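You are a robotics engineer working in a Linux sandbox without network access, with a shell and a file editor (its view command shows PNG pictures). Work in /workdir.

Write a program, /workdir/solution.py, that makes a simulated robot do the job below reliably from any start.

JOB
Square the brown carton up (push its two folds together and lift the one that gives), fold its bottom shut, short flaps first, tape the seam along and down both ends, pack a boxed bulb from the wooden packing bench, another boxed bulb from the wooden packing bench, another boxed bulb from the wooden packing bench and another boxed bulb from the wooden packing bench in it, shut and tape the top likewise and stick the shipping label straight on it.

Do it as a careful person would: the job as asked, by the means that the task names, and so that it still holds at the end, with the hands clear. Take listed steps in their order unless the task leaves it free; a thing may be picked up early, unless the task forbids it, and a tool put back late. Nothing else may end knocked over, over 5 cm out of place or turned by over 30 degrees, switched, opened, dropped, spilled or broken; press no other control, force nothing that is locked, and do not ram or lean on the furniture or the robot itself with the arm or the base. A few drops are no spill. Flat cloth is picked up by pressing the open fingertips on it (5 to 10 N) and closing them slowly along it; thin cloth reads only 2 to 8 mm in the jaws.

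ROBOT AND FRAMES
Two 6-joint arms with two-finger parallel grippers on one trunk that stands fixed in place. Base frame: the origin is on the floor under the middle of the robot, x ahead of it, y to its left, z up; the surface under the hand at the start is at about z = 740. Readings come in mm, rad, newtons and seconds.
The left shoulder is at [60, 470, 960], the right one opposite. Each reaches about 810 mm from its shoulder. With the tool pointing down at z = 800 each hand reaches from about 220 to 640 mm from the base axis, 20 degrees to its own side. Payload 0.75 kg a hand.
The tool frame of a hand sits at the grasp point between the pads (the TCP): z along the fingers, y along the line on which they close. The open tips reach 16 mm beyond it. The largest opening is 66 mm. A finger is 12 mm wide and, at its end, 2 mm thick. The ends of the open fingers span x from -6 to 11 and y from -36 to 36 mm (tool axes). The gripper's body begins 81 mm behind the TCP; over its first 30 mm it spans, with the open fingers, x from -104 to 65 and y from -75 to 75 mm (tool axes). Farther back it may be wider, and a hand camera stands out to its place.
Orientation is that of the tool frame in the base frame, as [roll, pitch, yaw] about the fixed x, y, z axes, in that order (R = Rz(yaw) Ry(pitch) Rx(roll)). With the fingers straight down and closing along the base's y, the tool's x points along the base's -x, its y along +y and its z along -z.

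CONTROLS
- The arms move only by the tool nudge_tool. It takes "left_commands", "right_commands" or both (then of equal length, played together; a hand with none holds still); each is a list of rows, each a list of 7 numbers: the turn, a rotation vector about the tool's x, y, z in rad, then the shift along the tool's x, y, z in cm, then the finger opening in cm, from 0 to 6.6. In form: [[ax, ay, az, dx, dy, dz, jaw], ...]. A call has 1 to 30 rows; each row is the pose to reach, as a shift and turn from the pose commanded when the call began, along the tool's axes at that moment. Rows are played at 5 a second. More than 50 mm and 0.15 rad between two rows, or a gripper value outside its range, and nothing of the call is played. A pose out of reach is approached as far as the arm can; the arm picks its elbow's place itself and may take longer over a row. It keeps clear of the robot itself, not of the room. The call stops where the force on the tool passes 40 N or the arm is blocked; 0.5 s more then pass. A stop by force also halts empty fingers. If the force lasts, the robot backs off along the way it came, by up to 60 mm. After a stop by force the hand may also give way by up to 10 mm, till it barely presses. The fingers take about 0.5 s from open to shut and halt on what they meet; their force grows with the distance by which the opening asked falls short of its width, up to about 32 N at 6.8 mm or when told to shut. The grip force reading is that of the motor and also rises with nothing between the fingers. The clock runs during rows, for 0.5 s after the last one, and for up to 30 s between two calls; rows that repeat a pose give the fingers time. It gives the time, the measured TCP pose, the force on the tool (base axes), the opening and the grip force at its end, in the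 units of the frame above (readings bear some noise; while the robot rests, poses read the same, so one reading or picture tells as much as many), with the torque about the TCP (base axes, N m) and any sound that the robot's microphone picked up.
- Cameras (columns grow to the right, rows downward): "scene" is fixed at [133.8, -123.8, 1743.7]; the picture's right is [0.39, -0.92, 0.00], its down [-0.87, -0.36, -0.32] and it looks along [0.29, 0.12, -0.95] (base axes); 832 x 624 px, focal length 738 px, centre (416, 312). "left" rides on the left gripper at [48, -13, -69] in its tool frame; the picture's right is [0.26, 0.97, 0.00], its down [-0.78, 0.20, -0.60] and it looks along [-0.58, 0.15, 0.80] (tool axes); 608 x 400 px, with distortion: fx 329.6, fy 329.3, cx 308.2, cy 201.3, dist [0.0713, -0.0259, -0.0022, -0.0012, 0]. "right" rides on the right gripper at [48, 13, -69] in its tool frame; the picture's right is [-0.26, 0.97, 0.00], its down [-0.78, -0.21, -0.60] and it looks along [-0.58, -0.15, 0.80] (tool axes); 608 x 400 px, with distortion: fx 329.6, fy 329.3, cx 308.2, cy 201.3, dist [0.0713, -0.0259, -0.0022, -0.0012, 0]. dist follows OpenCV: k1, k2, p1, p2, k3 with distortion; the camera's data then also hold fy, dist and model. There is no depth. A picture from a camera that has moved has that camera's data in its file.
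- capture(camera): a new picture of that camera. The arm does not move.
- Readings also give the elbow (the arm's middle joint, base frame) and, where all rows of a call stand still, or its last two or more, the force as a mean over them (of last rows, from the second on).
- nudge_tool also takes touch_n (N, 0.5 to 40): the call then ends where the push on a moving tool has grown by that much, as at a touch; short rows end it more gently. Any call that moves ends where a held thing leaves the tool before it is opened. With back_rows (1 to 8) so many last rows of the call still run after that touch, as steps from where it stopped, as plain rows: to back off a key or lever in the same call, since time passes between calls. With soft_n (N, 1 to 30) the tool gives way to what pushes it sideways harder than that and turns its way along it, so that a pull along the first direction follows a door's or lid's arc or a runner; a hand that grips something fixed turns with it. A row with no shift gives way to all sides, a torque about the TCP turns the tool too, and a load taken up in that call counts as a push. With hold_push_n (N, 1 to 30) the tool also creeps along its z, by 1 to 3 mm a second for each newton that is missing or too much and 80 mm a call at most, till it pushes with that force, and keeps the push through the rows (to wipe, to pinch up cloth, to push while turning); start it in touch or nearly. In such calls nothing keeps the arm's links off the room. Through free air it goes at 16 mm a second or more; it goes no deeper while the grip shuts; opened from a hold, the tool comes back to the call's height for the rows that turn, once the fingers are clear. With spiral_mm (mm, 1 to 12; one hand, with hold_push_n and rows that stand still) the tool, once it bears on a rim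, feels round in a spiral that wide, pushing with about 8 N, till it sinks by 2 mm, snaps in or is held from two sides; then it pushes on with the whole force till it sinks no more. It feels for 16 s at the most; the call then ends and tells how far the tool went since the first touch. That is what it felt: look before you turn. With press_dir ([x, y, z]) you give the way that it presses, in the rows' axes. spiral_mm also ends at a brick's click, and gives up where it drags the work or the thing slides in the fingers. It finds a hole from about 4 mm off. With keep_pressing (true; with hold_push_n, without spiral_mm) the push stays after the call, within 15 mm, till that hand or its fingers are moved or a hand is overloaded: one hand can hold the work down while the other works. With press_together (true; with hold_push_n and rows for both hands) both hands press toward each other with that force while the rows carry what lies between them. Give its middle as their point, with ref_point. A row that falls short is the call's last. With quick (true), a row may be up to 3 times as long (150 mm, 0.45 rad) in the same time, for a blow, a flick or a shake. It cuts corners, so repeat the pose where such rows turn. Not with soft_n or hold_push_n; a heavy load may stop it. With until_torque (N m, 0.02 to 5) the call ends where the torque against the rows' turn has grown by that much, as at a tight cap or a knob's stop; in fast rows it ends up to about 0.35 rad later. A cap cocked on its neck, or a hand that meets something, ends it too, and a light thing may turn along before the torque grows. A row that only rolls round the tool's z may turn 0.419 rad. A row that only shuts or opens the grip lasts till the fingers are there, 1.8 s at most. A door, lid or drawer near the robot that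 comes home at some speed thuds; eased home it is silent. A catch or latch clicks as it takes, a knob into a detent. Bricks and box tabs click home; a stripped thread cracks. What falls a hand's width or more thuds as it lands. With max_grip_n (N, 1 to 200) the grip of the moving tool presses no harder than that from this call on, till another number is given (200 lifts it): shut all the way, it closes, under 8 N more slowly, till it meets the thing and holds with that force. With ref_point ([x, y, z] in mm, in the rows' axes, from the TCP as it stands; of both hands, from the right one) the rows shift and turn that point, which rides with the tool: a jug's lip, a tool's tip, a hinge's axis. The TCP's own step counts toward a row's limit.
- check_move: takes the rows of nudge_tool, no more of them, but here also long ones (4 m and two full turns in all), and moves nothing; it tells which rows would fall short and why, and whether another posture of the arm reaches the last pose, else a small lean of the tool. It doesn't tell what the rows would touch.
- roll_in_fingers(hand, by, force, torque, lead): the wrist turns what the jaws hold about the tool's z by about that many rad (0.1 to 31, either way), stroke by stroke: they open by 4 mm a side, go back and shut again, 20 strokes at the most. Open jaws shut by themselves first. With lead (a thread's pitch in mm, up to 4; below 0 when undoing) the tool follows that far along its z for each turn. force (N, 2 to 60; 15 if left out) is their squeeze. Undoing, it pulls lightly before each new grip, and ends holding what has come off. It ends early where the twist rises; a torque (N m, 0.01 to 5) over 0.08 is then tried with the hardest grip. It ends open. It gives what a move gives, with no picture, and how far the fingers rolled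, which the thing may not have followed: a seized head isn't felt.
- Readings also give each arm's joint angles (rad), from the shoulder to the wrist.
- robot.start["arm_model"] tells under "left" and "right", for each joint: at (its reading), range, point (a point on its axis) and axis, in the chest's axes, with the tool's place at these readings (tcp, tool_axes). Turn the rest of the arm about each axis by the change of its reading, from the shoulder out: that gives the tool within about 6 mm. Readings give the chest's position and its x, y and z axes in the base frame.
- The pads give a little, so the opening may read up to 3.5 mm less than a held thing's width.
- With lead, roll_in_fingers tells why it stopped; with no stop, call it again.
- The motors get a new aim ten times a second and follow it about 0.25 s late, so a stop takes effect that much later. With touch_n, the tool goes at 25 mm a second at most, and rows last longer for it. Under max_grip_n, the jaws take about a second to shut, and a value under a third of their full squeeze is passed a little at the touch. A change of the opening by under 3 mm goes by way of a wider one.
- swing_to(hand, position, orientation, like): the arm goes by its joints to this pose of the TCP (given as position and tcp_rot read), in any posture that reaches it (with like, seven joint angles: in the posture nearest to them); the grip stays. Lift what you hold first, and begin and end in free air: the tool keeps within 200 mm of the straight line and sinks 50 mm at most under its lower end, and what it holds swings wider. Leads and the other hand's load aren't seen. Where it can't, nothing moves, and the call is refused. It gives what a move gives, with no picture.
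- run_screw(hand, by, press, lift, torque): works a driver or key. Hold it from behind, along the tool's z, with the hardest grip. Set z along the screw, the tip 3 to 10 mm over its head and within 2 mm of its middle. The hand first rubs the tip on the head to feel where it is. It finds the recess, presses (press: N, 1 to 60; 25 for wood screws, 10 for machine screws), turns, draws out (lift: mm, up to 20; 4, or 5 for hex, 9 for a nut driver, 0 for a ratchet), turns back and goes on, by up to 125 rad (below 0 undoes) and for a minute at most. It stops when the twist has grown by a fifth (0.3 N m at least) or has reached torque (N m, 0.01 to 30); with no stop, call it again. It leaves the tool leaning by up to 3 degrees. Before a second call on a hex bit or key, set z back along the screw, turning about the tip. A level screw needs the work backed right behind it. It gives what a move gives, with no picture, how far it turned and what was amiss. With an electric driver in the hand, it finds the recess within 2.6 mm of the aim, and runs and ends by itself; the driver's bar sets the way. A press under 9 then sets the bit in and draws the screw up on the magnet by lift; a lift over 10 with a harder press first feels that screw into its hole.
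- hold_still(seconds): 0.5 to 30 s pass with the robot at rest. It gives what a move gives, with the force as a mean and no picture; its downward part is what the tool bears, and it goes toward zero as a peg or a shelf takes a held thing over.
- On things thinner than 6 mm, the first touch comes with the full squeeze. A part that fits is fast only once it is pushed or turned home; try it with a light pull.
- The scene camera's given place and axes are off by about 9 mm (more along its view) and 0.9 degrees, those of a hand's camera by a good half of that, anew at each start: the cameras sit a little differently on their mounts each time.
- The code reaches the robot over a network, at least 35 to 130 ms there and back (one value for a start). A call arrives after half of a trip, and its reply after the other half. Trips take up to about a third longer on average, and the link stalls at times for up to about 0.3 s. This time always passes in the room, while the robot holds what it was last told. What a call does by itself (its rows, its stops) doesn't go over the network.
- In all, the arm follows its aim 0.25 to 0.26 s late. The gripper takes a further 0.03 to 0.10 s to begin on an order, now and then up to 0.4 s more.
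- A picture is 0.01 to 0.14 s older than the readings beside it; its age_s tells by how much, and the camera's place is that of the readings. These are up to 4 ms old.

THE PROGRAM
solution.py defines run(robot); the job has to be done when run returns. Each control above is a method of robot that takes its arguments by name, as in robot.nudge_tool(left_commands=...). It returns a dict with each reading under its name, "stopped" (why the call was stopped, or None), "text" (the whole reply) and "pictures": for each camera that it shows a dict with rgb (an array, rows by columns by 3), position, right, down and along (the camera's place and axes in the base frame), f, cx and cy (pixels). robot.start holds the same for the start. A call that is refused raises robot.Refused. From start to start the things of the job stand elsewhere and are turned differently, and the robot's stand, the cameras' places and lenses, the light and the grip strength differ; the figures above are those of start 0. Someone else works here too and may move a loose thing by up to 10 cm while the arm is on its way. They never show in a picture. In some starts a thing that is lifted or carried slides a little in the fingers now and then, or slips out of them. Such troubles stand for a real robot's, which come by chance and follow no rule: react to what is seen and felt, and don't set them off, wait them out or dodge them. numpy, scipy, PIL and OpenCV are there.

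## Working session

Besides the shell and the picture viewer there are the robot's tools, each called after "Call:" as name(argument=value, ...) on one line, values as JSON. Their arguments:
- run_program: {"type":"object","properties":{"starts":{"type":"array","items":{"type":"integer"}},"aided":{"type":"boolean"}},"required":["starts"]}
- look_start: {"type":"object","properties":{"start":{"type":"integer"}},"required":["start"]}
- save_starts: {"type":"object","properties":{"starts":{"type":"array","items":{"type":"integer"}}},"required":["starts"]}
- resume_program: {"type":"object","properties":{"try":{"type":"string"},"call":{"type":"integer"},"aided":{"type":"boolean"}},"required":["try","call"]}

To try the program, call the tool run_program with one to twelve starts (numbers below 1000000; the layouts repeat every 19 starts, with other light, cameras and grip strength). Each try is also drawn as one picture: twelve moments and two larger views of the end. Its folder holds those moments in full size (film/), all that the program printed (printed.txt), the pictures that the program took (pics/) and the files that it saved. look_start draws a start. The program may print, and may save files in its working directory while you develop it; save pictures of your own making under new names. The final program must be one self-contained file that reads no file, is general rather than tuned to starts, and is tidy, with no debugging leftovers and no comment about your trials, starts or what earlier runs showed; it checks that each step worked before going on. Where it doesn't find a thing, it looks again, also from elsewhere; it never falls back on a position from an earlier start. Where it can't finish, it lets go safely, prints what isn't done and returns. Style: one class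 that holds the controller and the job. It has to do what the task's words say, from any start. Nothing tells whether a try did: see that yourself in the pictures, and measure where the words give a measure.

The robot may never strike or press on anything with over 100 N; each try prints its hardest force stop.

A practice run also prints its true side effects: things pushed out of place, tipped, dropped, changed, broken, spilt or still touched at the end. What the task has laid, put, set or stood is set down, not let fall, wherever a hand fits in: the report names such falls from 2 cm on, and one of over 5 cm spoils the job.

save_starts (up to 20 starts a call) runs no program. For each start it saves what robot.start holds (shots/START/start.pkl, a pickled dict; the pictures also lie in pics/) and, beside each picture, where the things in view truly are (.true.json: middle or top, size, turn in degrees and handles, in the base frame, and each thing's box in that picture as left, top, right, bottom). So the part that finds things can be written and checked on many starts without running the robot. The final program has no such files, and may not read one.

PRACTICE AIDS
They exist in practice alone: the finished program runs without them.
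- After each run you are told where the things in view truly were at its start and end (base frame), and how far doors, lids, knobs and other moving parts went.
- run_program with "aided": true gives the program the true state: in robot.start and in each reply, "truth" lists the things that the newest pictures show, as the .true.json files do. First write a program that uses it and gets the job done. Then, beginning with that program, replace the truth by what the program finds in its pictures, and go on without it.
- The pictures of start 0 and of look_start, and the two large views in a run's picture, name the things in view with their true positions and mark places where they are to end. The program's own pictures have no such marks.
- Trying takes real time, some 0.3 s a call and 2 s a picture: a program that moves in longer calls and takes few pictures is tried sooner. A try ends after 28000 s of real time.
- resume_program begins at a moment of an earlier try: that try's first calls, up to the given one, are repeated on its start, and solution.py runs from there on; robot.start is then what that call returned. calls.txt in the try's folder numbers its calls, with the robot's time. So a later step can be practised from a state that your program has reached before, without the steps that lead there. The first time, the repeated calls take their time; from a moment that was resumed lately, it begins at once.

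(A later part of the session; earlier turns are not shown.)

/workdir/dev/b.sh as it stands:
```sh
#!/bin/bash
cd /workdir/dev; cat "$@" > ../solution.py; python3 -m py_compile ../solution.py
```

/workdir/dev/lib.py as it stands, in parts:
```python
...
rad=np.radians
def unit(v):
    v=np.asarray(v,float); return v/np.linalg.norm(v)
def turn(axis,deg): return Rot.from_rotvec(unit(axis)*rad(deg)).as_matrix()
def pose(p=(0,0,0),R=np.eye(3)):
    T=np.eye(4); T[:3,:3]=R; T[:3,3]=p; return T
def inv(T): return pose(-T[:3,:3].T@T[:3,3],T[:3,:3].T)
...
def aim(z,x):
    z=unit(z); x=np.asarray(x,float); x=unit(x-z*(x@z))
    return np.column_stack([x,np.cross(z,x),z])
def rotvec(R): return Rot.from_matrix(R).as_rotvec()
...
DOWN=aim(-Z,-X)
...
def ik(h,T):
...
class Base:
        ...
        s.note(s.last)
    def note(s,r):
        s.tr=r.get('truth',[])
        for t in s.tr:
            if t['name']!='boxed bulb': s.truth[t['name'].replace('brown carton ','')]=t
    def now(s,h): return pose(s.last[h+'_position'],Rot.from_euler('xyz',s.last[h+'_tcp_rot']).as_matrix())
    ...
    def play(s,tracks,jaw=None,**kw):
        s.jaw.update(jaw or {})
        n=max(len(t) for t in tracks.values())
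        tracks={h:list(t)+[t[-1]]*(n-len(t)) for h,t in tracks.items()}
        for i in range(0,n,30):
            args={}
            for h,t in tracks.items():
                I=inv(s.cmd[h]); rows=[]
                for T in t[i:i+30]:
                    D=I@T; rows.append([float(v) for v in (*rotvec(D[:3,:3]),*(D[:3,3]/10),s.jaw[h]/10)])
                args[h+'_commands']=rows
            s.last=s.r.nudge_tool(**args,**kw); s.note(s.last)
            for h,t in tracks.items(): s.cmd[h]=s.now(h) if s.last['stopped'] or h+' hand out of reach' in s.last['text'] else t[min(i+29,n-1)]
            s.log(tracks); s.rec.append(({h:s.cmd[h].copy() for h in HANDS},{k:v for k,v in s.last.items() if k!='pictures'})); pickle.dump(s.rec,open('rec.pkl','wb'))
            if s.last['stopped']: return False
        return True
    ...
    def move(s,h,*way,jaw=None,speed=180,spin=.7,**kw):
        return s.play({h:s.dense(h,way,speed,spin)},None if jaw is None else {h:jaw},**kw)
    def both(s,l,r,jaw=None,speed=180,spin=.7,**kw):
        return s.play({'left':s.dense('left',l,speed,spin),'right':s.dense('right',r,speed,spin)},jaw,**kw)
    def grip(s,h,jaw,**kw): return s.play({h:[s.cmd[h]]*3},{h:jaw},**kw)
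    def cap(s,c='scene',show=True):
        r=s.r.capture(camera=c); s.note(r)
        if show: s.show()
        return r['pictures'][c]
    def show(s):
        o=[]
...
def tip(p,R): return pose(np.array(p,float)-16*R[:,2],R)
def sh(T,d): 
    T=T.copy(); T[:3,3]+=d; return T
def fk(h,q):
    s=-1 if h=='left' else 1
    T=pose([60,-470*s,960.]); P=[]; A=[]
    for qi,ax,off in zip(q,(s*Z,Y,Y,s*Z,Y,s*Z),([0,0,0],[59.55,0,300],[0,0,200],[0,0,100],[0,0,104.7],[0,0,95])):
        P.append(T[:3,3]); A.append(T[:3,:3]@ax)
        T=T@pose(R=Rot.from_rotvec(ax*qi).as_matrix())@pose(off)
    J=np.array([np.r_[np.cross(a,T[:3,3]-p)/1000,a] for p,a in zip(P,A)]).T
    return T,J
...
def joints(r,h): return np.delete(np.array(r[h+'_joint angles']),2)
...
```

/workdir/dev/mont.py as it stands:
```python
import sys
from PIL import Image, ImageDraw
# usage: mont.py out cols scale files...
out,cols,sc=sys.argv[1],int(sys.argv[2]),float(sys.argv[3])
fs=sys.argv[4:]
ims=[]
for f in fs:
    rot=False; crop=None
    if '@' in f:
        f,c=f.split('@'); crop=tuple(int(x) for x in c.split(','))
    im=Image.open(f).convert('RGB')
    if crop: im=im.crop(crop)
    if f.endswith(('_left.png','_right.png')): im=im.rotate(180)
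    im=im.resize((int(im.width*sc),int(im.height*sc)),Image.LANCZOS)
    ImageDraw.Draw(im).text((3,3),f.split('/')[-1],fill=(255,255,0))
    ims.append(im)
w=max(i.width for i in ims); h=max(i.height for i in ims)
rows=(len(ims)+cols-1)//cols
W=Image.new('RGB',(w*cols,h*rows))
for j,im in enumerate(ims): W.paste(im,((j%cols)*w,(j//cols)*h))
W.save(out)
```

```bash
cd /workdir; cat > dev/vis.py <<'EOF'
import json, numpy as np, cv2
from PIL import Image
def load(path):
    d=json.load(open(path.replace('.png','.json'))); d={k:(np.array(v) if isinstance(v,list) else v) for k,v in d.items()}
    d['rgb']=np.array(Image.open(path).convert('RGB')); return d
def project(pic,P):
    W=np.asarray(P,float)-pic['position']
    z=W@pic['along']; x=W@pic['right']/z; y=W@pic['down']/z
    if 'dist' in pic:
        k1,k2,p1,p2,k3=pic['dist']; r=np.minimum(x*x+y*y,3); g=1+k1*r+k2*r*r
        x,y=x*g+2*p1*x*y+p2*(r+2*x*x),y*g+p1*(r+2*y*y)+2*p2*x*y
    return np.stack([pic['cx']+pic['f']*x,pic['cy']+pic.get('fy',pic['f'])*y],-1)
def rect(pic,o,a,b,ra,rb,S=2,grid=20):
    A,B=np.meshgrid(np.arange(*ra,1/S),np.arange(rb[1],rb[0],-1/S))
    P=np.array(o,float)+A[...,None]*np.array(a)+B[...,None]*np.array(b)
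    uv=project(pic,P).astype('f4')
    im=cv2.remap(pic['rgb'],uv[...,0],uv[...,1],cv2.INTER_CUBIC)
    if grid:
        ov=im.copy()
        for g in range(-2000,2000,grid):
            if ra[0]<=g<ra[1]:
                x=int((g-ra[0])*S); cv2.line(ov,(x,0),(x,9999),(0,160,255),1); cv2.putText(im,str(g),(x+2,12),0,.35,(255,255,0)); cv2.putText(ov,str(g),(x+2,12),0,.35,(255,255,0))
            if rb[0]<=g<rb[1]:
                y=int((rb[1]-g)*S); cv2.line(ov,(0,y),(9999,y),(0,160,255),1); cv2.putText(im,str(g),(2,y-2),0,.35,(255,255,0)); cv2.putText(ov,str(g),(2,y-2),0,.35,(255,255,0))
        im=cv2.addWeighted(im,.55,ov,.45,0)
    return im
def save(f,im): cv2.imwrite(f,im[...,::-1])
EOF
cat > /tmp/h.py <<'EOF'
import sys; sys.path.insert(0,'/workdir/dev')
from vis import *
import pickle
u=np.array([np.cos(np.radians(5)),np.sin(np.radians(5)),0]); v=np.array([-u[1],u[0],0])
T=[]
p=pickle.load(open('shots/15/start.pkl','rb'))['pictures']['scene']
p=load('runs/003_start0/pics/010_right.png'); T.append(rect(p,[424,-548,793],u,v,(-170,170),(-80,80),2.6))
p=load('runs/003_start0/pics/014_right.png'); T.append(rect(p,[424,-548,793],u,v,(-170,170),(-80,80),2.6))
p=pickle.load(open('shots/2/start.pkl','rb'))['pictures']['scene']
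a=np.radians(-4); u=np.array([np.cos(a),np.sin(a),0]); v=np.array([-u[1],u[0],0])
T.append(rect(p,[440,-600,785],u,v,(-170,170),(-80,80),2.6))
p=pickle.load(open('shots/9/start.pkl','rb'))['pictures']['scene']
a=np.radians(15); u=np.array([np.cos(a),np.sin(a),0]); v=np.array([-u[1],u[0],0])
T.append(rect(p,[460,-515,785],u,v,(-170,170),(-80,80),2.6))
save('/tmp/a.png',np.vstack([np.hstack(T[:2]),np.hstack(T[2:])]))
EOF
python3 /tmp/h.py
```

```text
(no output)
```

View /tmp/a.png

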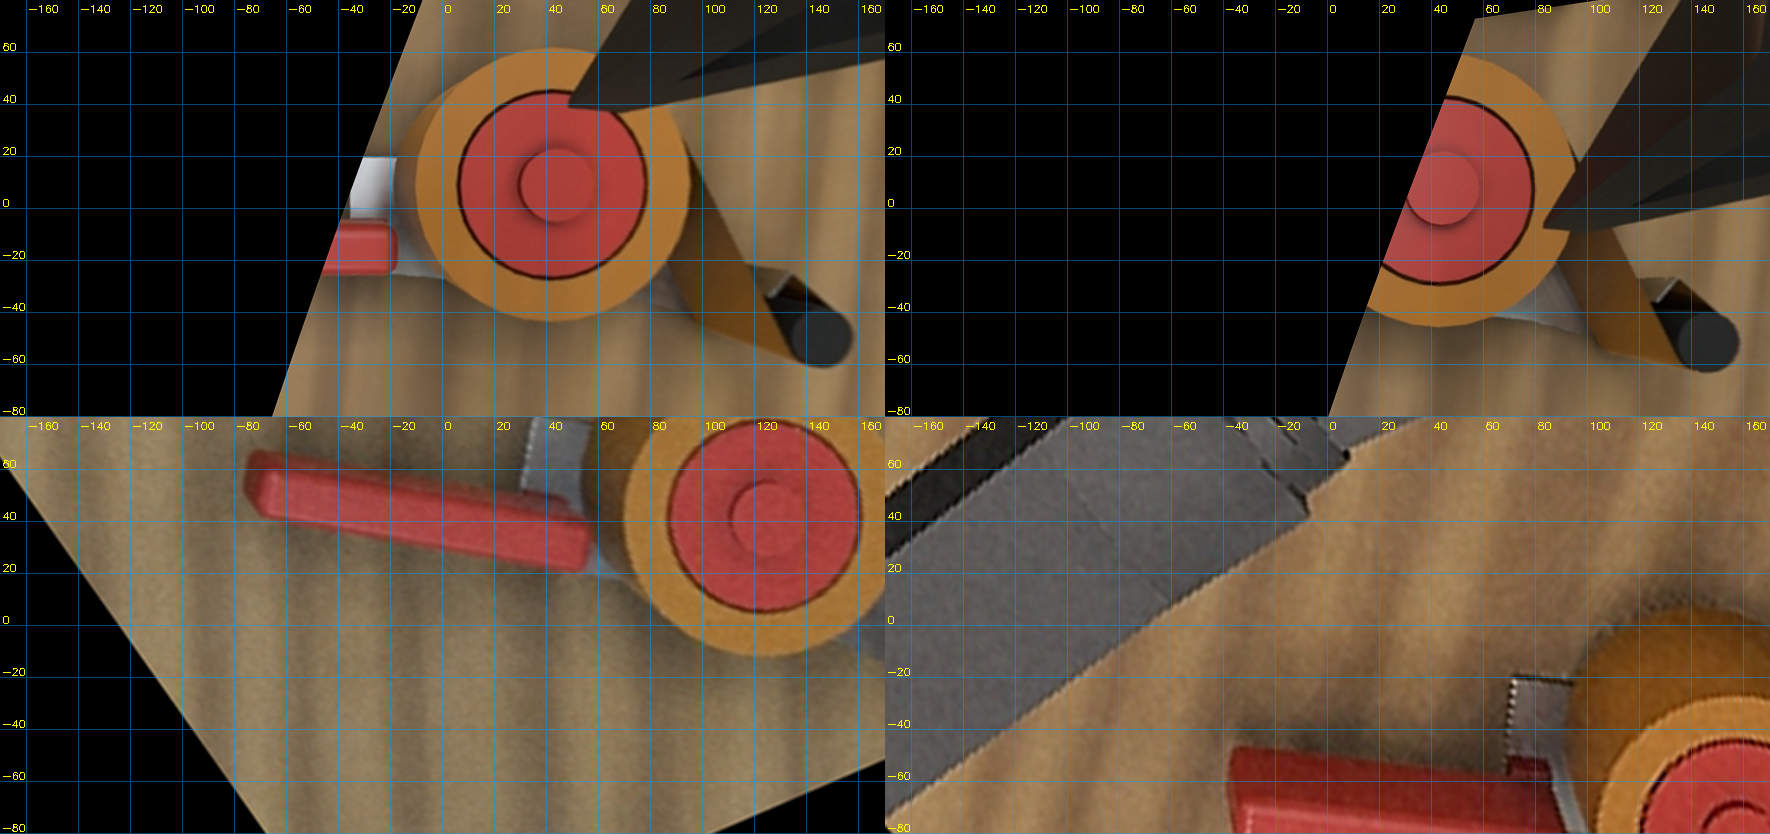

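```bash
cd /workdir; python3 - <<'EOF'
s=open('/workdir/dev/lib.py').read()
s=s.replace("pickle.dump(s.rec,open('rec.pkl','wb'))","s.keep()")
s=s.replace("    def note(s,r):","""    def keep(s):
        s.states=getattr(s,'states',{})
        s.states[round(s.last['time'],1)]=pickle.dumps({k:v for k,v in s.__dict__.items() if k not in('r','last','rec','states','shown','tr')})
        pickle.dump(s.rec,open('rec.pkl','wb')); pickle.dump(s.states,open('states.pkl','wb'))
    def resume(s,name):
        s.states=pickle.load(open(f'/workdir/runs/{name}/states.pkl','rb'))
        s.states={k:v for k,v in s.states.items() if k<=s.last['time']+.05}
        s.__dict__.update(pickle.loads(s.states[max(s.states)])); s.note(s.last)
    def note(s,r):""")
s=s.replace("""        if show: s.show()
""","""        if show: s.show()
        s.pics=getattr(s,'pics',0)+1
""")
open('/workdir/dev/lib.py','w').write(s)
EOF
cat > dev/e3.py <<'EOF'
def gun_frame(t):
    R=turn(Z,t['yaw']); return pose(np.array(t['centre'])+R@[142,-51,0],R)
def run(robot):
    s=Base(robot)
    s.both([tip([300,60,900],DOWN)],[pose([330,-470,950],DOWN)],jaw={'left':60,'right':50})
    s.cap('right'); s.cap()
    G=gun_frame(s.truth['red tape gun'])
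    H=pose([-200,34,0],aim([np.sin(rad(25)),0,-np.cos(rad(25))],-X))
    s.G0=G; s.H=H
    s.move('right',G@H@pose([0,0,-70]))
    s.cap('right')
    s.move('right',G@H,speed=60)
    s.grip('right',0)
    s.move('right',sh(G@H,[0,0,80]),speed=60)
    s.cap('right'); s.cap()
    def W(y,z,phi,x=400):
        u=-np.array([0,np.cos(rad(phi)),np.sin(rad(phi))]); w=-X
        return pose([x,y,z],np.column_stack([u,np.cross(w,u),w]))@H
    s.move('right',sh(G@H,[0,0,280]))
    print(ik('right',W(-280,850,70)))
    s.move('right',W(-280,850,70),spin=.5)
    s.cap('right'); s.cap()
    s.move('left',tip([300,0,800],DOWN)); s.move('left',tip([300,0,735],DOWN),speed=40)
    s.move('right',W(-280,790,70),speed=60)
    s.move('right',W(-280,730,70),speed=20,touch_n=5)
    s.cap('right'); s.cap()
EOF
dev/b.sh lib.py e3.py
```

```text
(no output)
```

Call:
run_program(starts=[10], aided=true)

```text
start 10: the program crashed; ended at 23 s after 19 calls; force stops 0; side effects: bulb carton left bottom is still touched; picture: runs/012_start10/film.png
truly, at the start (base frame, mm): brown carton middle [390.0, -40.0, 742.0], turned -90.0 degrees; boxed bulb middle [467.0, 173.0, 764.0], turned 148.0 degrees; brown carton inside top [340.0, -40.0, 823.0], turned -90.0 degrees; boxed bulb middle [309.0, 265.0, 764.0], turned -4.0 degrees; boxed bulb middle [435.0, 264.0, 764.0], turned 5.0 degrees; boxed bulb middle [303.0, 170.0, 764.0], turned 3.0 degrees; shipping label middle [575.0, 215.0, 815.0], turned -90.0 degrees; brown carton left bottom flap middle [298.0, 0.0, 748.0], turned to 0.0 degrees (shut 90.0, open 0.0); brown carton front bottom flap middle [294.0, -40.0, 742.0], turned to 0.0 degrees (shut 90.0, open 0.0); label feeder middle [601.0, 215.0, 777.0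], turned -90.0 degrees; brown carton left wall middle [390.0, 0.0, 748.0], turned to 2.0 degrees (shut 90.0, open 0.0); brown carton back bottom flap middle [294.0, -200.0, 751.0], turned to 0.0 degrees (shut 90.0, open 0.0); brown carton back wall middle [390.0, -200.0, 751.0], turned to 178.0 degrees (shut 90.0, open 0.0); brown carton left top flap middle [482.0, 0.0, 748.0], turned to 0.0 degrees (shut 90.0, open 0.0); brown carton front top flap middle [486.0, -40.0, 742.0], turned to 0.0 degrees (shut 90.0, open 0.0); brown carton back top flap middle [486.0, -200.0, 751.0], turned to 0.0 degrees (shut 90.0, open 0.0)
truly, at the end (base frame, mm): boxed bulb middle [467.0, 173.0, 764.0], turned 148.0 degrees; brown carton inside top [342.0, -44.0, 823.0], turned -90.0 degrees; boxed bulb middle [309.0, 265.0, 764.0], turned -4.0 degrees; boxed bulb middle [435.0, 264.0, 764.0], turned 5.0 degrees; boxed bulb middle [303.0, 170.0, 764.0], turned 3.0 degrees; shipping label middle [575.0, 215.0, 815.0], turned -90.0 degrees; brown carton left bottom flap middle [299.0, -4.0, 748.0], turned to 0.4 degrees (shut 90.0, open 0.0); brown carton front bottom flap middle [296.0, -44.0, 742.0], turned to -0.0 degrees (shut 90.0, open 0.0); brown carton left wall middle [392.0, -4.0, 748.0], turned to 2.0 degrees (shut 90.0, open 0.0); brown carton left top flap middle [484.0, -4.0, 748.0], turned to 0.0 degrees (shut 90.0, open 0.0); brown carton front top flap middle [488.0, -44.0, 742.0], turned to 0.0 degrees (shut 90.0, open 0.0); brown carton back bottom flap middle [296.0, -204.0, 751.0], turned to 0.0 degrees (shut 90.0, open 0.0); brown carton back wall middle [392.0, -204.0, 751.0], turned to 178.0 degrees (shut 90.0, open 0.0); brown carton back top flap middle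 [488.0, -204.0, 751.0], turned to 0.0 degrees (shut 90.0, open 0.0); red tape gun middle [424.0, -448.0, 769.0], turned 5.0 degrees; carton leaflet middle [642.0, -90.0, 873.0], turned -90.0 degrees
truly, parts that move: brown carton left bottom flap turns from 90 (shut) to 0 (open) degrees: 0 at the start, 0 to 0.4 on the way, 0.4 at the end; brown carton front bottom flap turns from 90 (shut) to 0 (open) degrees: 0 at the start, 0 to 0 on the way, -0 at the end; brown carton left wall turns from 90 (shut) to 0 (open) degrees: 2 at the start, 2 to 2 on the way, 2 at the end; brown carton back bottom flap turns from 90 (shut) to 0 (open) degrees: 0 at the start, 0 to 0 on the way, 0 at the end; brown carton back wall turns from 90 (shut) to 0 (open) degrees: 178 at the start, 178 to 178 on the way, 178 at the end; brown carton left top flap turns from 90 (shut) to 0 (open) degrees: 0 at the start, 0 to 0 on the way, 0 at the end; brown carton front top flap turns from 90 (shut) to 0 (open) degrees: 0 at the start, 0 to 0 on the way, 0 at the end; brown carton back top flap turns from 90 (shut) to 0 (open) degrees: 0 at the start, 0 to 0 on the way, 0 at the end
6. -467.  807.] e[ 0.4 -1.3  0. ] er[-0.1  0.1 -0.6] F[-2.1 -0.2  0.3] M[ 0.05  0.02 -0.03] jaw 0.0 15.5
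t9.4 r p[ 364. -472.  844.] e[-3.6 -2.2 -5.4] er[ 0.1  1.  -0.8] F[-0.5  0.5 -2.1] M[ 0.   -0.06 -0.06] jaw 0.0 15.6
   T: rtf=-0
t11.5 r p[ 368. -472. 1043.] e[-0.  -1.9 -5.9] er[ 0.1  1.  -0.5] F[ 0.  -0.3 -1.7] M[ 0.05 -0.04 -0.01] jaw 0.0 15.6
[array([ 1.01, -0.09,  2.13, -1.35,  1.05, -1.63]), array([ 1.01, -0.09,  2.13,  1.8 , -1.05,  1.51])]
t16.4 r p[ 393. -328. 1052.] e[0. 0. 0.] er[0. 0. 0.] F[-0.2 -1.   0.5] M[ 0.07 -0.02  0.1 ] jaw 0.0 15.7
   >> right hand out of reach, approached as far as the arm can: row 20 (row 20: joint 6 at its end (1 is at the shoulder); short by 6.0 mm and 0.07 rad)
t18.1 l p[300.   4. 817.] e[0.5 4.1 0.6] er[ 0.9 -0.2 -0.1] F[-2.5  3.4  0.2] M[0.08 0.11 0.03] jaw 59.8 0.1
t20.6 l p[304.  -5. 772.] e[ 4.4 -4.8 20.6] er[-0.9 -1.1 -0.8] F[-5.1 10.4 22.7] M[-0.39  0.33 -0.21] jaw 57.8 0.0
   T: fbf=-0 in[342.0, -44.0, 823.0] y-90.0
t21.4 r p[ 393. -328. 1051.] e[0. 0. 0.] er[0. 0. 0.] F[-0.2 -1.  -1. ] M[ 0.07 -0.01  0.09] jaw 0.0 15.9
   >> right hand out of reach, approached as far as the arm can: row 1 (row 1: joint 6 at its end (1 is at the shoulder); short by 12.0 mm and 0.105 rad)
t22.3 r p[ 392. -328. 1049.] e[0. 0. 0.] er[0. 0. 0.] F[-0.9  0.4 -0.8] M[ 0.02 -0.02  0.  ] jaw 0.0 15.8
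   >> right hand out of reach, approached as far as the arm can: row 1 (row 1: joint 6 at its end (1 is at the shoulder); short by 4.0 mm and 0.017 rad)
Traceback (most recent call last):
  File "solution.py", line 150, in run
    s.move('right',W(-280,730,70),speed=20,touch_n=5)
    ~~~~~~^^^^^^^^^^^^^^^^^^^^^^^^^^^^^^^^^^^^^^^^^^^
  File "solution.py", line 89, in move
    return s.play({h:s.dense(h,way,speed,spin)},None if jaw is None else {h:jaw},**kw)
           ~~~~~~^^^^^^^^^^^^^^^^^^^^^^^^^^^^^^^^^^^^^^^^^^^^^^^^^^^^^^^^^^^^^^^^^^^^^
  File "solution.py", line 74, in play
    s.last=s.r.nudge_tool(**args,**kw); s.note(s.last)
           ~~~~~~~~~~~~~~^^^^^^^^^^^^^
Refused: row 1 steps farther than a row can; nothing moved
```

```bash
cd /workdir/runs/012_start10; head -12 printed.txt | cut -c1-220; ls pics | grep png | tr '\n' ' '; python3 /workdir/dev/mont.py /tmp/a.png 3 .9 $(ls pics/*_right.png | sed -n 2,4p)
```

```text
t3.2 l p[300.  61. 915.] e[ 0.1  0.9 -0.6] er[ 0.7 -0.2 -0.3] F[-1.6  1.9  0.5] M[0.04 0.08 0.01] jaw 59.8 0.3
t3.2 r p[ 329. -469.  950.] e[-1.   1.   0.2] er[ 0.7 -0.  -0.1] F[ 1.1 -1.8  1.6] M[0.01 0.08 0.03] jaw 50.0 0.0
   T: bbf=0 brown carton[390.0, -40.0, 742.0] y-90.0 t0 btf=0 bw=178 fbf=0 ftf=0 in[340.0, -40.0, 823.0] y-90.0 lbf=0 ltf=0 lw=2 red tape gun[424.0, -448.0, 769.0] y5.0 t0 shipping label[575.0, 215.0, 815.0] y-90.0 t0
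   T: rw=2
   T: in[340.0, -40.0, 823.0] y-90.0
t5.0 r p[ 339. -467.  835.] e[0.5 5.7 2.7] er[ 0.9 -0.1  1. ] F[ 0.3  0.1 -0.6] M[ 0.05  0.03 -0.01] jaw 50.0 0.0
t6.5 r p[ 346. -466.  807.] e[0. 0. 0.] er[0. 0. 0.] F[-1.8  0.9  1. ] M[0.07 0.04 0.07] jaw 50.0 0.1
   >> right hand out of reach, approached as far as the arm can: row 3 (row 3: the arm can't take that pose from this posture; short by 8.0 mm and 0.0 rad)
t8.0 r p[ 346. -467.  807.] e[ 0.4 -1.3  0. ] er[-0.1  0.1 -0.6] F[-2.1 -0.2  0.3] M[ 0.05  0.02 -0.03] jaw 0.0 15.5
t9.4 r p[ 364. -472.  844.] e[-3.6 -2.2 -5.4] er[ 0.1  1.  -0.8] F[-0.5  0.5 -2.1] M[ 0.   -0.06 -0.06] jaw 0.0 15.6
   T: rtf=-0
t11.5 r p[ 368. -472. 1043.] e[-0.  -1.9 -5.9] er[ 0.1  1.  -0.5] F[ 0.  -0.3 -1.7] M[ 0.05 -0.04 -0.01] jaw 0.0 15.6
000_left.png 000_right.png 000_scene.png 002_right.png 003_scene.png 005_right.png 010_right.png 011_scene.png 015_right.png 016_scene.png 
```

View /tmp/a.png

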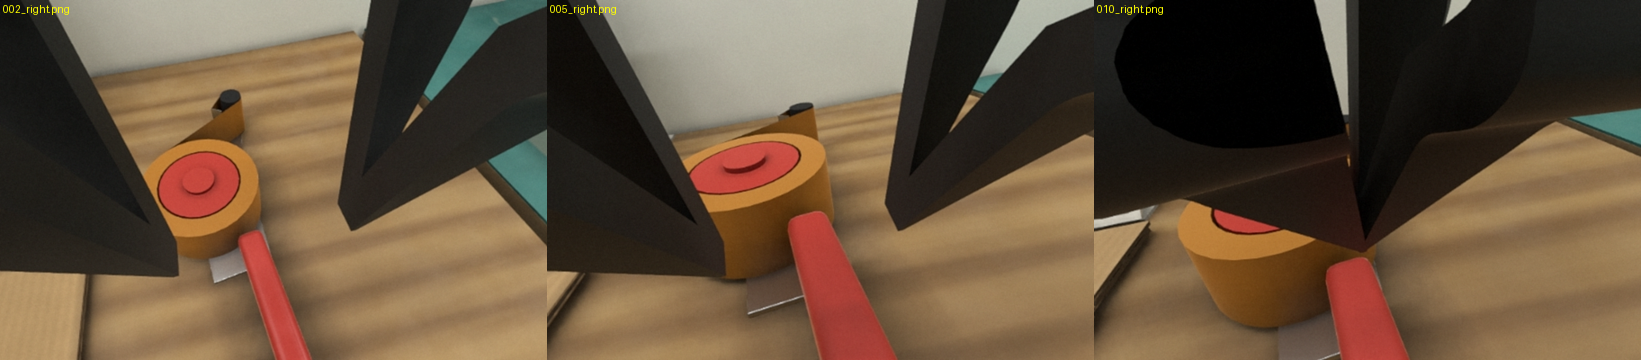

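```bash
cd /workdir; python3 - <<'EOF'
s=open('/workdir/dev/lib.py').read()
s=s.replace("            if s.last['stopped']: return False","            if s.last['stopped'] or 'hand out of reach' in s.last['text']: return False")
s=s.replace("    def grip(s,h,jaw","""    def q(s,h): return joints(s.last,h)
    def swing(s,h,T,jaw=None,sign=1,speed=250,spin=.7):
        qs=[q for q in ik(h,T) if q[4]*sign>0]; q1=qs[0]
        q0=min(ik(h,s.cmd[h]),key=lambda q:np.abs(q-s.q(h)).sum())
        way=[fk(h,q0+(q1-q0)*t)[0] for t in np.linspace(0,1,200)[1:]]
        cost=np.cumsum([max(np.linalg.norm(A[:3,3]-B[:3,3])/speed,np.linalg.norm(rotvec(A[:3,:3].T@B[:3,:3]))/spin,np.abs(q1-q0).max()/200/1.0)/.19 for A,B in zip([s.cmd[h]]+way,way)])
        n=int(np.ceil(cost[-1])); idx=np.minimum(np.searchsorted(cost,np.arange(1,n+1)*cost[-1]/n),len(way)-1)
        return s.play({h:[way[i] for i in idx]},None if jaw is None else {h:jaw})
    def grip(s,h,jaw""")
open('/workdir/dev/lib.py','w').write(s)
s=open('/workdir/dev/e3.py').read()
s=s.replace("aim([np.sin(rad(25)),0,-np.cos(rad(25))],-X)","DOWN").replace("s.move('right',W(-280,850,70),spin=.5)","s.swing('right',W(-280,850,70),spin=.5)").replace("    s.cap('right'); s.cap()\n    G=","    s.cap('right')\n    G=").replace("[0,0,-70]))\n    s.cap('right')","[0,0,-70]))")
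s=s.replace("tip([300,0,735],DOWN)","tip([300,0,748],DOWN)")
open('/workdir/dev/e3.py','w').write(s)
EOF
dev/b.sh lib.py e3.py
```

```text
(no output)
```

Call:
run_program(starts=[10], aided=true)

```text
start 10: the program ran to its end; ended at 31 s after 19 calls; force stops 0; side effects: bulb carton left bottom is still touched; tape gun is still touched; picture: runs/013_start10/film.png
truly, at the start (base frame, mm): brown carton middle [390.0, -40.0, 742.0], turned -90.0 degrees; boxed bulb middle [467.0, 173.0, 764.0], turned 148.0 degrees; brown carton inside top [340.0, -40.0, 823.0], turned -90.0 degrees; boxed bulb middle [309.0, 265.0, 764.0], turned -4.0 degrees; boxed bulb middle [435.0, 264.0, 764.0], turned 5.0 degrees; boxed bulb middle [303.0, 170.0, 764.0], turned 3.0 degrees; shipping label middle [575.0, 215.0, 815.0], turned -90.0 degrees; brown carton left bottom flap middle [298.0, 0.0, 748.0], turned to 0.0 degrees (shut 90.0, open 0.0); brown carton front bottom flap middle [294.0, -40.0, 742.0], turned to 0.0 degrees (shut 90.0, open 0.0); label feeder middle [601.0, 215.0, 777.0], turned -90.0 degrees; brown carton left wall middle [390.0, 0.0, 748.0], turned to 2.0 degrees (shut 90.0, open 0.0); brown carton back bottom flap middle [294.0, -200.0, 751.0], turned to 0.0 degrees (shut 90.0, open 0.0); brown carton back wall middle [390.0, -200.0, 751.0], turned to 178.0 degrees (shut 90.0, open 0.0); brown carton left top flap middle [482.0, 0.0, 748.0], turned to 0.0 degrees (shut 90.0, open 0.0); brown carton front top flap middle [486.0, -40.0, 742.0], turned to 0.0 degrees (shut 90.0, open 0.0); brown carton back top flap middle [486.0, -200.0, 751.0], turned to 0.0 degrees (shut 90.0, open 0.0)
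truly, at the end (base frame, mm): boxed bulb middle [467.0, 173.0, 764.0], turned 148.0 degrees; brown carton inside top [341.0, -40.0, 823.0], turned -90.0 degrees; boxed bulb middle [309.0, 265.0, 764.0], turned -4.0 degrees; boxed bulb middle [435.0, 264.0, 764.0], turned 5.0 degrees; boxed bulb middle [303.0, 170.0, 764.0], turned 3.0 degrees; shipping label middle [575.0, 215.0, 815.0], turned -90.0 degrees; brown carton left bottom flap middle [298.0, 0.0, 748.0], turned to 0.4 degrees (shut 90.0, open 0.0); brown carton front bottom flap middle [294.0, -40.0, 742.0], turned to -0.0 degrees (shut 90.0, open 0.0); brown carton left wall middle [390.0, 0.0, 748.0], turned to 2.0 degrees (shut 90.0, open 0.0); red tape gun middle [448.0, -286.0, 891.0], turned -21.0 degrees; brown carton left top flap middle [483.0, 0.0, 748.0], turned to 0.0 degrees (shut 90.0, open 0.0); brown carton back wall middle [390.0, -200.0, 751.0], turned to 178.0 degrees (shut 90.0, open 0.0); brown carton front top flap middle [487.0, -40.0, 742.0], turned to -0.0 degrees (shut 90.0, open 0.0); brown carton back bottom flap middle [294.0, -200.0, 751.0], turned to 0.0 degrees (shut 90.0, open 0.0); brown carton back top flap middle [487.0, -200.0, 751.0], turned to 0.0 degrees (shut 90.0, open 0.0); carton leaflet middle [642.0, -90.0, 873.0], turned -90.0 degrees
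truly, parts that move: brown carton left bottom flap turns from 90 (shut) to 0 (open) degrees: 0 at the start, 0 to 0.4 on the way, 0.4 at the end; brown carton front bottom flap turns from 90 (shut) to 0 (open) degrees: 0 at the start, 0 to 0 on the way, -0 at the end; brown carton left wall turns from 90 (shut) to 0 (open) degrees: 2 at the start, 2 to 2 on the way, 2 at the end; brown carton back bottom flap turns from 90 (shut) to 0 (open) degrees: 0 at the start, 0 to 0 on the way, 0 at the end; brown carton back wall turns from 90 (shut) to 0 (open) degrees: 178 at the start, 178 to 178 on the way, 178 at the end; brown carton left top flap turns from 90 (shut) to 0 (open) degrees: 0 at the start, 0 to 0 on the way, 0 at the end; brown carton front top flap turns from 90 (shut) to 0 (open) degrees: 0 at the start, 0 to 0 on the way, -0 at the end; brown carton back top flap turns from 90 (shut) to 0 (open) degrees: 0 at the start, 0 to 0 on the way, 0 at the end
t3.2 l p[300.  61. 916.] e[0.1 1.2 0. ] er[ 0.7 -0.2 -0.3] F[-1.6  1.9  0.5] M[0.03 0.07 0.01] jaw 59.8 0.3
t3.2 r p[ 329. -470.  950.] e[-0.7  0.5  0.4] er[ 0.8 -0.1  0.1] F[ 1.2 -1.9  1.5] M[0.01 0.08 0.03] jaw 50.0 0.0
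   T: bbf=0 brown carton[390.0, -40.0, 742.0] y-90.0 t0 btf=0 bw=178 fbf=0 ftf=0 in[340.0, -40.0, 823.0] y-90.0 lbf=0 ltf=0 lw=2 red tape gun[424.0, -448.0, 769.0] y5.0 t0 shipping label[575.0, 215.0, 815.0] y-90.0 t0
   T: rw=2
t4.9 r p[ 367. -467.  841.] e[-0.4  2.6  2.1] er[ 1.  -0.4 -0.6] F[ 0.1  0.2 -0.4] M[ 0.02  0.04 -0.02] jaw 50.0 0.0
t6.8 r p[ 369. -466.  772.] e[1.6 4.2 2.5] er[ 1.  -0.2 -0.4] F[ 0.6 -0.3  1.8] M[-0.01  0.12  0.03] jaw 50.0 0.0
t8.2 r p[ 370. -466.  771.] e[1.9 4.4 2.1] er[ 1.2 -0.4 -0.2] F[-0.4 -0.7 10.4] M[-0.31  0.19 -0.02] jaw 21.8 21.4
   T: red tape gun[424.0, -445.0, 769.0] y3.0 t0
t10.3 r p[ 359. -465.  840.] e[-8.7  4.6 -8.6] er[1.3 1.7 0.3] F[ 0.5  0.1 -6. ] M[-0.11  0.11  0.01] jaw 21.8 21.0
   T: red tape gun[413.0, -443.0, 818.0] y5.0 t20
   T: in[340.0, -40.0, 823.0] y-90.0
t12.4 r p[ 365. -470. 1038.] e[ -2.8  -0.1 -10.9] er[1.2 1.8 0.3] F[ 1.5  0.2 -5.6] M[-0.1   0.09 -0.01] jaw 21.8 21.1
   T: red tape gun[393.0, -447.0, 976.0] y10.0 t65
[array([ 1.02, -0.02,  2.37, -1.98,  1.19, -1.06]), array([ 1.02, -0.02,  2.37,  1.16, -1.19,  2.09])]
t19.1 r p[ 426. -335. 1051.] e[-1.9 -2.9 -0.3] er[ 2.1  0.4 -0.9] F[ 0.8  0.2 -2.2] M[ 0.16  0.17 -0.1 ] jaw 21.8 21.2
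   T: red tape gun[464.0, -376.0, 1000.0] y-23.0 t134
t21.0 r p[ 400. -247. 1050.] e[ 0.  -3.1  0. ] er[ 2.2  0.5 -0.7] F[ 0.3  1.3 -2.6] M[ 0.18  0.27 -0.08] jaw 21.8 21.2
   T: red tape gun[453.0, -285.0, 1011.0] y-17.0 t135
t22.7 l p[300.   4. 815.] e[-0.5  4.3 -0.8] er[ 0.8 -0.2 -0.1] F[-2.4  4.1  1.2] M[0.12 0.1  0.03] jaw 59.8 0.1
t24.8 l p[302.  -1. 772.] e[ 2.  -1.4  8.1] er[-0.  -0.6 -0.5] F[-2.7  3.2  8.8] M[-0.06  0.2  -0.07] jaw 59.2 0.1
   T: fbf=-0 in[341.0, -40.0, 823.0] y-90.0 red tape gun[452.0, -285.0, 1010.0] y-17.0 t135
t26.4 r p[ 401. -245.  990.] e[ 0.6 -1.3  0.3] er[ 1.8  0.6 -0.4] F[ 1.  -0.1 -2.3] M[ 0.17  0.4  -0.03] jaw 21.8 21.3
   T: ftf=-0 red tape gun[453.0, -284.0, 952.0] y-18.0 t134
t30.1 r p[ 400. -245.  930.] e[-0.2 -1.9  0.4] er[ 1.3  0.7 -0.3] F[-1.4 -1.5 -2.7] M[ 0.15  0.38 -0.01] jaw 21.8 21.1
   T: red tape gun[448.0, -286.0, 891.0] y-21.0 t130
```

```bash
cd /workdir; cat runs/013_start10/calls.txt | tr '\n' ';'; cat > dev/e3.py <<'EOF'
def gunR(d,phi):
    d=unit(d); u=-(d*np.cos(rad(phi))+Z*np.sin(rad(phi))); w=np.cross(Z,d)
    return np.column_stack([u,np.cross(w,u),w])
def held(beta): return pose([-200,34,0],turn(Y,-beta)@DOWN)
def run(robot):
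    s=Base(robot); s.resume('013_start10')
    H=held(63)
    W=lambda y,z,phi,x=400: pose([x,y,z],gunR(Y,phi))@H
    s.swing('right',W(-290,830,80),spin=.5)
    s.cap('right'); s.cap(); print(s.truth['red tape gun'])
    RL=aim([0.5,-0.3,-1],[-1,0.6,0])
    s.move('left',tip([320,-40,800],RL)); s.move('left',tip([320,-40,748],RL),speed=40)
    s.move('right',W(-290,790,80),speed=60)
    s.move('right',W(-290,730,80),speed=20,touch_n=4)
    print(s.truth['red tape gun'])
    z=(s.now('right')@inv(H))[2,3]; print(z); s.z=z
    s.move('right',W(-290,z-6,80),speed=20)
    s.move('right',W(-240,z-6,80),speed=50)
    s.cap('right')
    s.move('right',W(-150,z-6,80),speed=50)
    s.cap('right'); s.cap(); print(s.truth['red tape gun'])
    s.move('right',W(-130,z+30,80),speed=30)
    s.cap('right'); s.cap()
EOF
dev/b.sh lib.py e3.py
```

```text
1 3.2 s nudge_tool;2 3.4 s capture;3 4.9 s nudge_tool;4 6.8 s nudge_tool;5 8.2 s nudge_tool;6 10.3 s nudge_tool;7 10.4 s capture;8 10.6 s capture;9 12.4 s nudge_tool;10 19.1 s nudge_tool;11 21.0 s nudge_tool;12 21.1 s capture;13 21.3 s capture;14 22.7 s nudge_tool;15 24.8 s nudge_tool;16 26.4 s nudge_tool;17 30.1 s nudge_tool;18 30.3 s capture;19 30.5 s capture;
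```

Call:
resume_program(try="013_start10", call=9, aided=true)

```text
start 10: the program ran to its end; ended at 36 s after 17 calls; force stops 0; side effects: tape gun is still touched; picture: runs/014_start10/film.png
truly, at the start (base frame, mm): brown carton middle [390.0, -40.0, 742.0], turned -90.0 degrees; boxed bulb middle [467.0, 173.0, 764.0], turned 148.0 degrees; brown carton inside top [340.0, -40.0, 823.0], turned -90.0 degrees; boxed bulb middle [309.0, 265.0, 764.0], turned -4.0 degrees; boxed bulb middle [435.0, 264.0, 764.0], turned 5.0 degrees; boxed bulb middle [303.0, 170.0, 764.0], turned 3.0 degrees; shipping label middle [575.0, 215.0, 815.0], turned -90.0 degrees; brown carton left bottom flap middle [298.0, 0.0, 748.0], turned to 0.0 degrees (shut 90.0, open 0.0); brown carton front bottom flap middle [294.0, -40.0, 742.0], turned to 0.0 degrees (shut 90.0, open 0.0); label feeder middle [601.0, 215.0, 777.0], turned -90.0 degrees; brown carton left wall middle [390.0, 0.0, 748.0], turned to 2.0 degrees (shut 90.0, open 0.0); brown carton back bottom flap middle [294.0, -200.0, 751.0], turned to 0.0 degrees (shut 90.0, open 0.0); brown carton back wall middle [390.0, -200.0, 751.0], turned to 178.0 degrees (shut 90.0, open 0.0); brown carton left top flap middle [482.0, 0.0, 748.0], turned to 0.0 degrees (shut 90.0, open 0.0); brown carton front top flap middle [486.0, -40.0, 742.0], turned to 0.0 degrees (shut 90.0, open 0.0); brown carton back top flap middle [486.0, -200.0, 751.0], turned to 0.0 degrees (shut 90.0, open 0.0)
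truly, at the end (base frame, mm): boxed bulb middle [467.0, 173.0, 764.0], turned 148.0 degrees; boxed bulb middle [309.0, 265.0, 764.0], turned -4.0 degrees; boxed bulb middle [435.0, 264.0, 764.0], turned 5.0 degrees; boxed bulb middle [303.0, 170.0, 764.0], turned 3.0 degrees; shipping label middle [575.0, 215.0, 815.0], turned -90.0 degrees; brown carton front bottom flap middle [295.0, -43.0, 742.0], turned to 0.0 degrees (shut 90.0, open 0.0); brown carton left bottom flap middle [299.0, -3.0, 748.0], turned to 0.3 degrees (shut 90.0, open 0.0); brown carton left wall middle [391.0, -3.0, 748.0], turned to 2.0 degrees (shut 90.0, open 0.0); red tape gun middle [395.0, -163.0, 938.0], turned -98.0 degrees; brown carton back bottom flap middle [295.0, -203.0, 751.0], turned to 0.0 degrees (shut 90.0, open 0.0); brown carton left top flap middle [484.0, -3.0, 748.0], turned to 0.0 degrees (shut 90.0, open 0.0); brown carton front top flap middle [488.0, -43.0, 742.0], turned to 0.0 degrees (shut 90.0, open 0.0); brown carton back wall middle [392.0, -203.0, 751.0], turned to 178.0 degrees (shut 90.0, open 0.0); brown carton back top flap middle [488.0, -203.0, 751.0], turned to 0.0 degrees (shut 90.0, open 0.0); carton leaflet middle [642.0, -90.0, 873.0], turned -90.0 degrees; label feeder middle [601.0, 215.0, 777.0], turned -90.0 degrees
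truly, parts that move: brown carton left bottom flap turns from 90 (shut) to 0 (open) degrees: 0 at the start, 0 to 0.4 on the way, 0.3 at the end; brown carton front bottom flap turns from 90 (shut) to 0 (open) degrees: 0 at the start, -0.1 to 0 on the way, 0 at the end; brown carton left wall turns from 90 (shut) to 0 (open) degrees: 2 at the start, 2 to 2 on the way, 2 at the end; brown carton back bottom flap turns from 90 (shut) to 0 (open) degrees: 0 at the start, 0 to 0 on the way, 0 at the end; brown carton back wall turns from 90 (shut) to 0 (open) degrees: 178 at the start, 178 to 178 on the way, 178 at the end; brown carton left top flap turns from 90 (shut) to 0 (open) degrees: 0 at the start, 0 to 0 on the way, 0 at the end; brown carton front top flap turns from 90 (shut) to 0 (open) degrees: 0 at the start, 0 to 0 on the way, 0 at the end; brown carton back top flap turns from 90 (shut) to 0 (open) degrees: 0 at the start, 0 to 0 on the way, 0 at the end
 btf=0 bw=178 fbf=0 ftf=0 in[340.0, -40.0, 823.0] y-90.0 lbf=0 ltf=0 lw=2 red tape gun[390.0, -330.0, 964.0] y-148.0 t87 shipping label[575.0, 215.0, 815.0] y-90.0 t0
t20.4 r p[ 397. -290. 1033.] e[-3.3 -1.  -0.1] er[ 0.9  0.7 -0.9] F[-0.6  0.7 -3.2] M[ 0.12  0.06 -0.03] jaw 21.8 21.1
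   T: red tape gun[393.0, -320.0, 965.0] y-104.0 t88
{'name': 'red tape gun', 'centre': [393.0, -320.0, 965.0], 'size': [307.0, 125.0, 58.0], 'yaw': -104.0, 'tilt': 88, 'foot_top_z': [803.0, 1127.0], 'handles': [[397.0, -289.0, 1055.0]]}
t22.5 l p[317. -36. 815.] e[3.7 0.3 1.4] er[ 0.2 -0.2  0.4] F[ 0.1 -0.5  0.9] M[0.06 0.02 0.04] jaw 59.8 0.1
t24.6 l p[318. -38. 774.] e[ 4.4 -1.6 12. ] er[-0.5 -0.8  0.2] F[-3.5  8.  14.2] M[-0.13  0.32 -0.09] jaw 59.2 0.0
   T: fbf=-0 in[341.0, -42.0, 823.0] y-90.0 red tape gun[393.0, -319.0, 965.0] y-104.0 t88
t26.0 r p[ 398. -289.  995.] e[-2.4 -0.2  1.7] er[ 0.9  0.5 -0.6] F[ 0.6  0.3 -2.2] M[ 0.09  0.07 -0.08] jaw 21.8 21.5
   T: ftf=-0 in[342.0, -42.0, 823.0] y-90.0 red tape gun[394.0, -319.0, 927.0] y-102.0 t88
t27.9 r p[ 399. -289.  980.] e[0. 0. 0.] er[0. 0. 0.] F[-0.6 -0.1  0.9] M[ 0.18 -0.16  0.04] jaw 21.8 20.5
   T: ftf=0 in[342.0, -43.0, 824.0] y-90.0 red tape gun[397.0, -319.0, 912.0] y-97.0 t89
   STOP stopped in row 7 (right hand): the force on the tool changed by as much as was asked; the commanded pose now l
{'name': 'red tape gun', 'centre': [397.0, -319.0, 912.0], 'size': [307.0, 125.0, 58.0], 'yaw': -97.0, 'tilt': 89, 'foot_top_z': [750.0, 1073.0], 'handles': [[399.0, -288.0, 1002.0]]}
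776.64251816828
t29.0 r p[ 400. -288.  979.] e[-0.2  1.1  5.7] er[ 0.5 -0.5  0. ] F[-0.1  0.5  3. ] M[ 0.18 -0.08 -0.04] jaw 21.8 21.2
   T: red tape gun[398.0, -319.0, 912.0] y-93.0 t90
t30.6 r p[ 401. -242.  978.] e[ 0.9 -3.3  4.1] er[-0.3 -0.3  0.8] F[-1.2 -2.4  5.8] M[-0.01  0.02  0.  ] jaw 21.8 21.1
   T: in[342.0, -45.0, 826.0] y-90.0 red tape gun[400.0, -274.0, 911.0] y-92.0 t90
t33.2 r p[ 402. -152.  980.] e[ 1.6 -3.3  6. ] er[-0.3 -0.9  1. ] F[-1.1 -3.7  6.3] M[-0.1  -0.03  0.09] jaw 21.8 21.2
   T: fbf=0 in[342.0, -43.0, 823.0] y-90.0 red tape gun[402.0, -185.0, 913.0] y-90.0 t90
{'name': 'red tape gun', 'centre': [402.0, -185.0, 913.0], 'size': [307.0, 125.0, 58.0], 'yaw': -90.0, 'tilt': 90, 'foot_top_z': [751.0, 1075.0], 'handles': [[402.0, -151.0, 1002.0]]}
t35.6 r p[ 397. -130. 1004.] e[-3.3 -1.4 -5.5] er[-0.6  0.5  0.2] F[-2.1 -3.7 -5.2] M[ 0.17 -0.1   0.04] jaw 21.8 20.6
   T: red tape gun[395.0, -163.0, 938.0] y-98.0 t89
```

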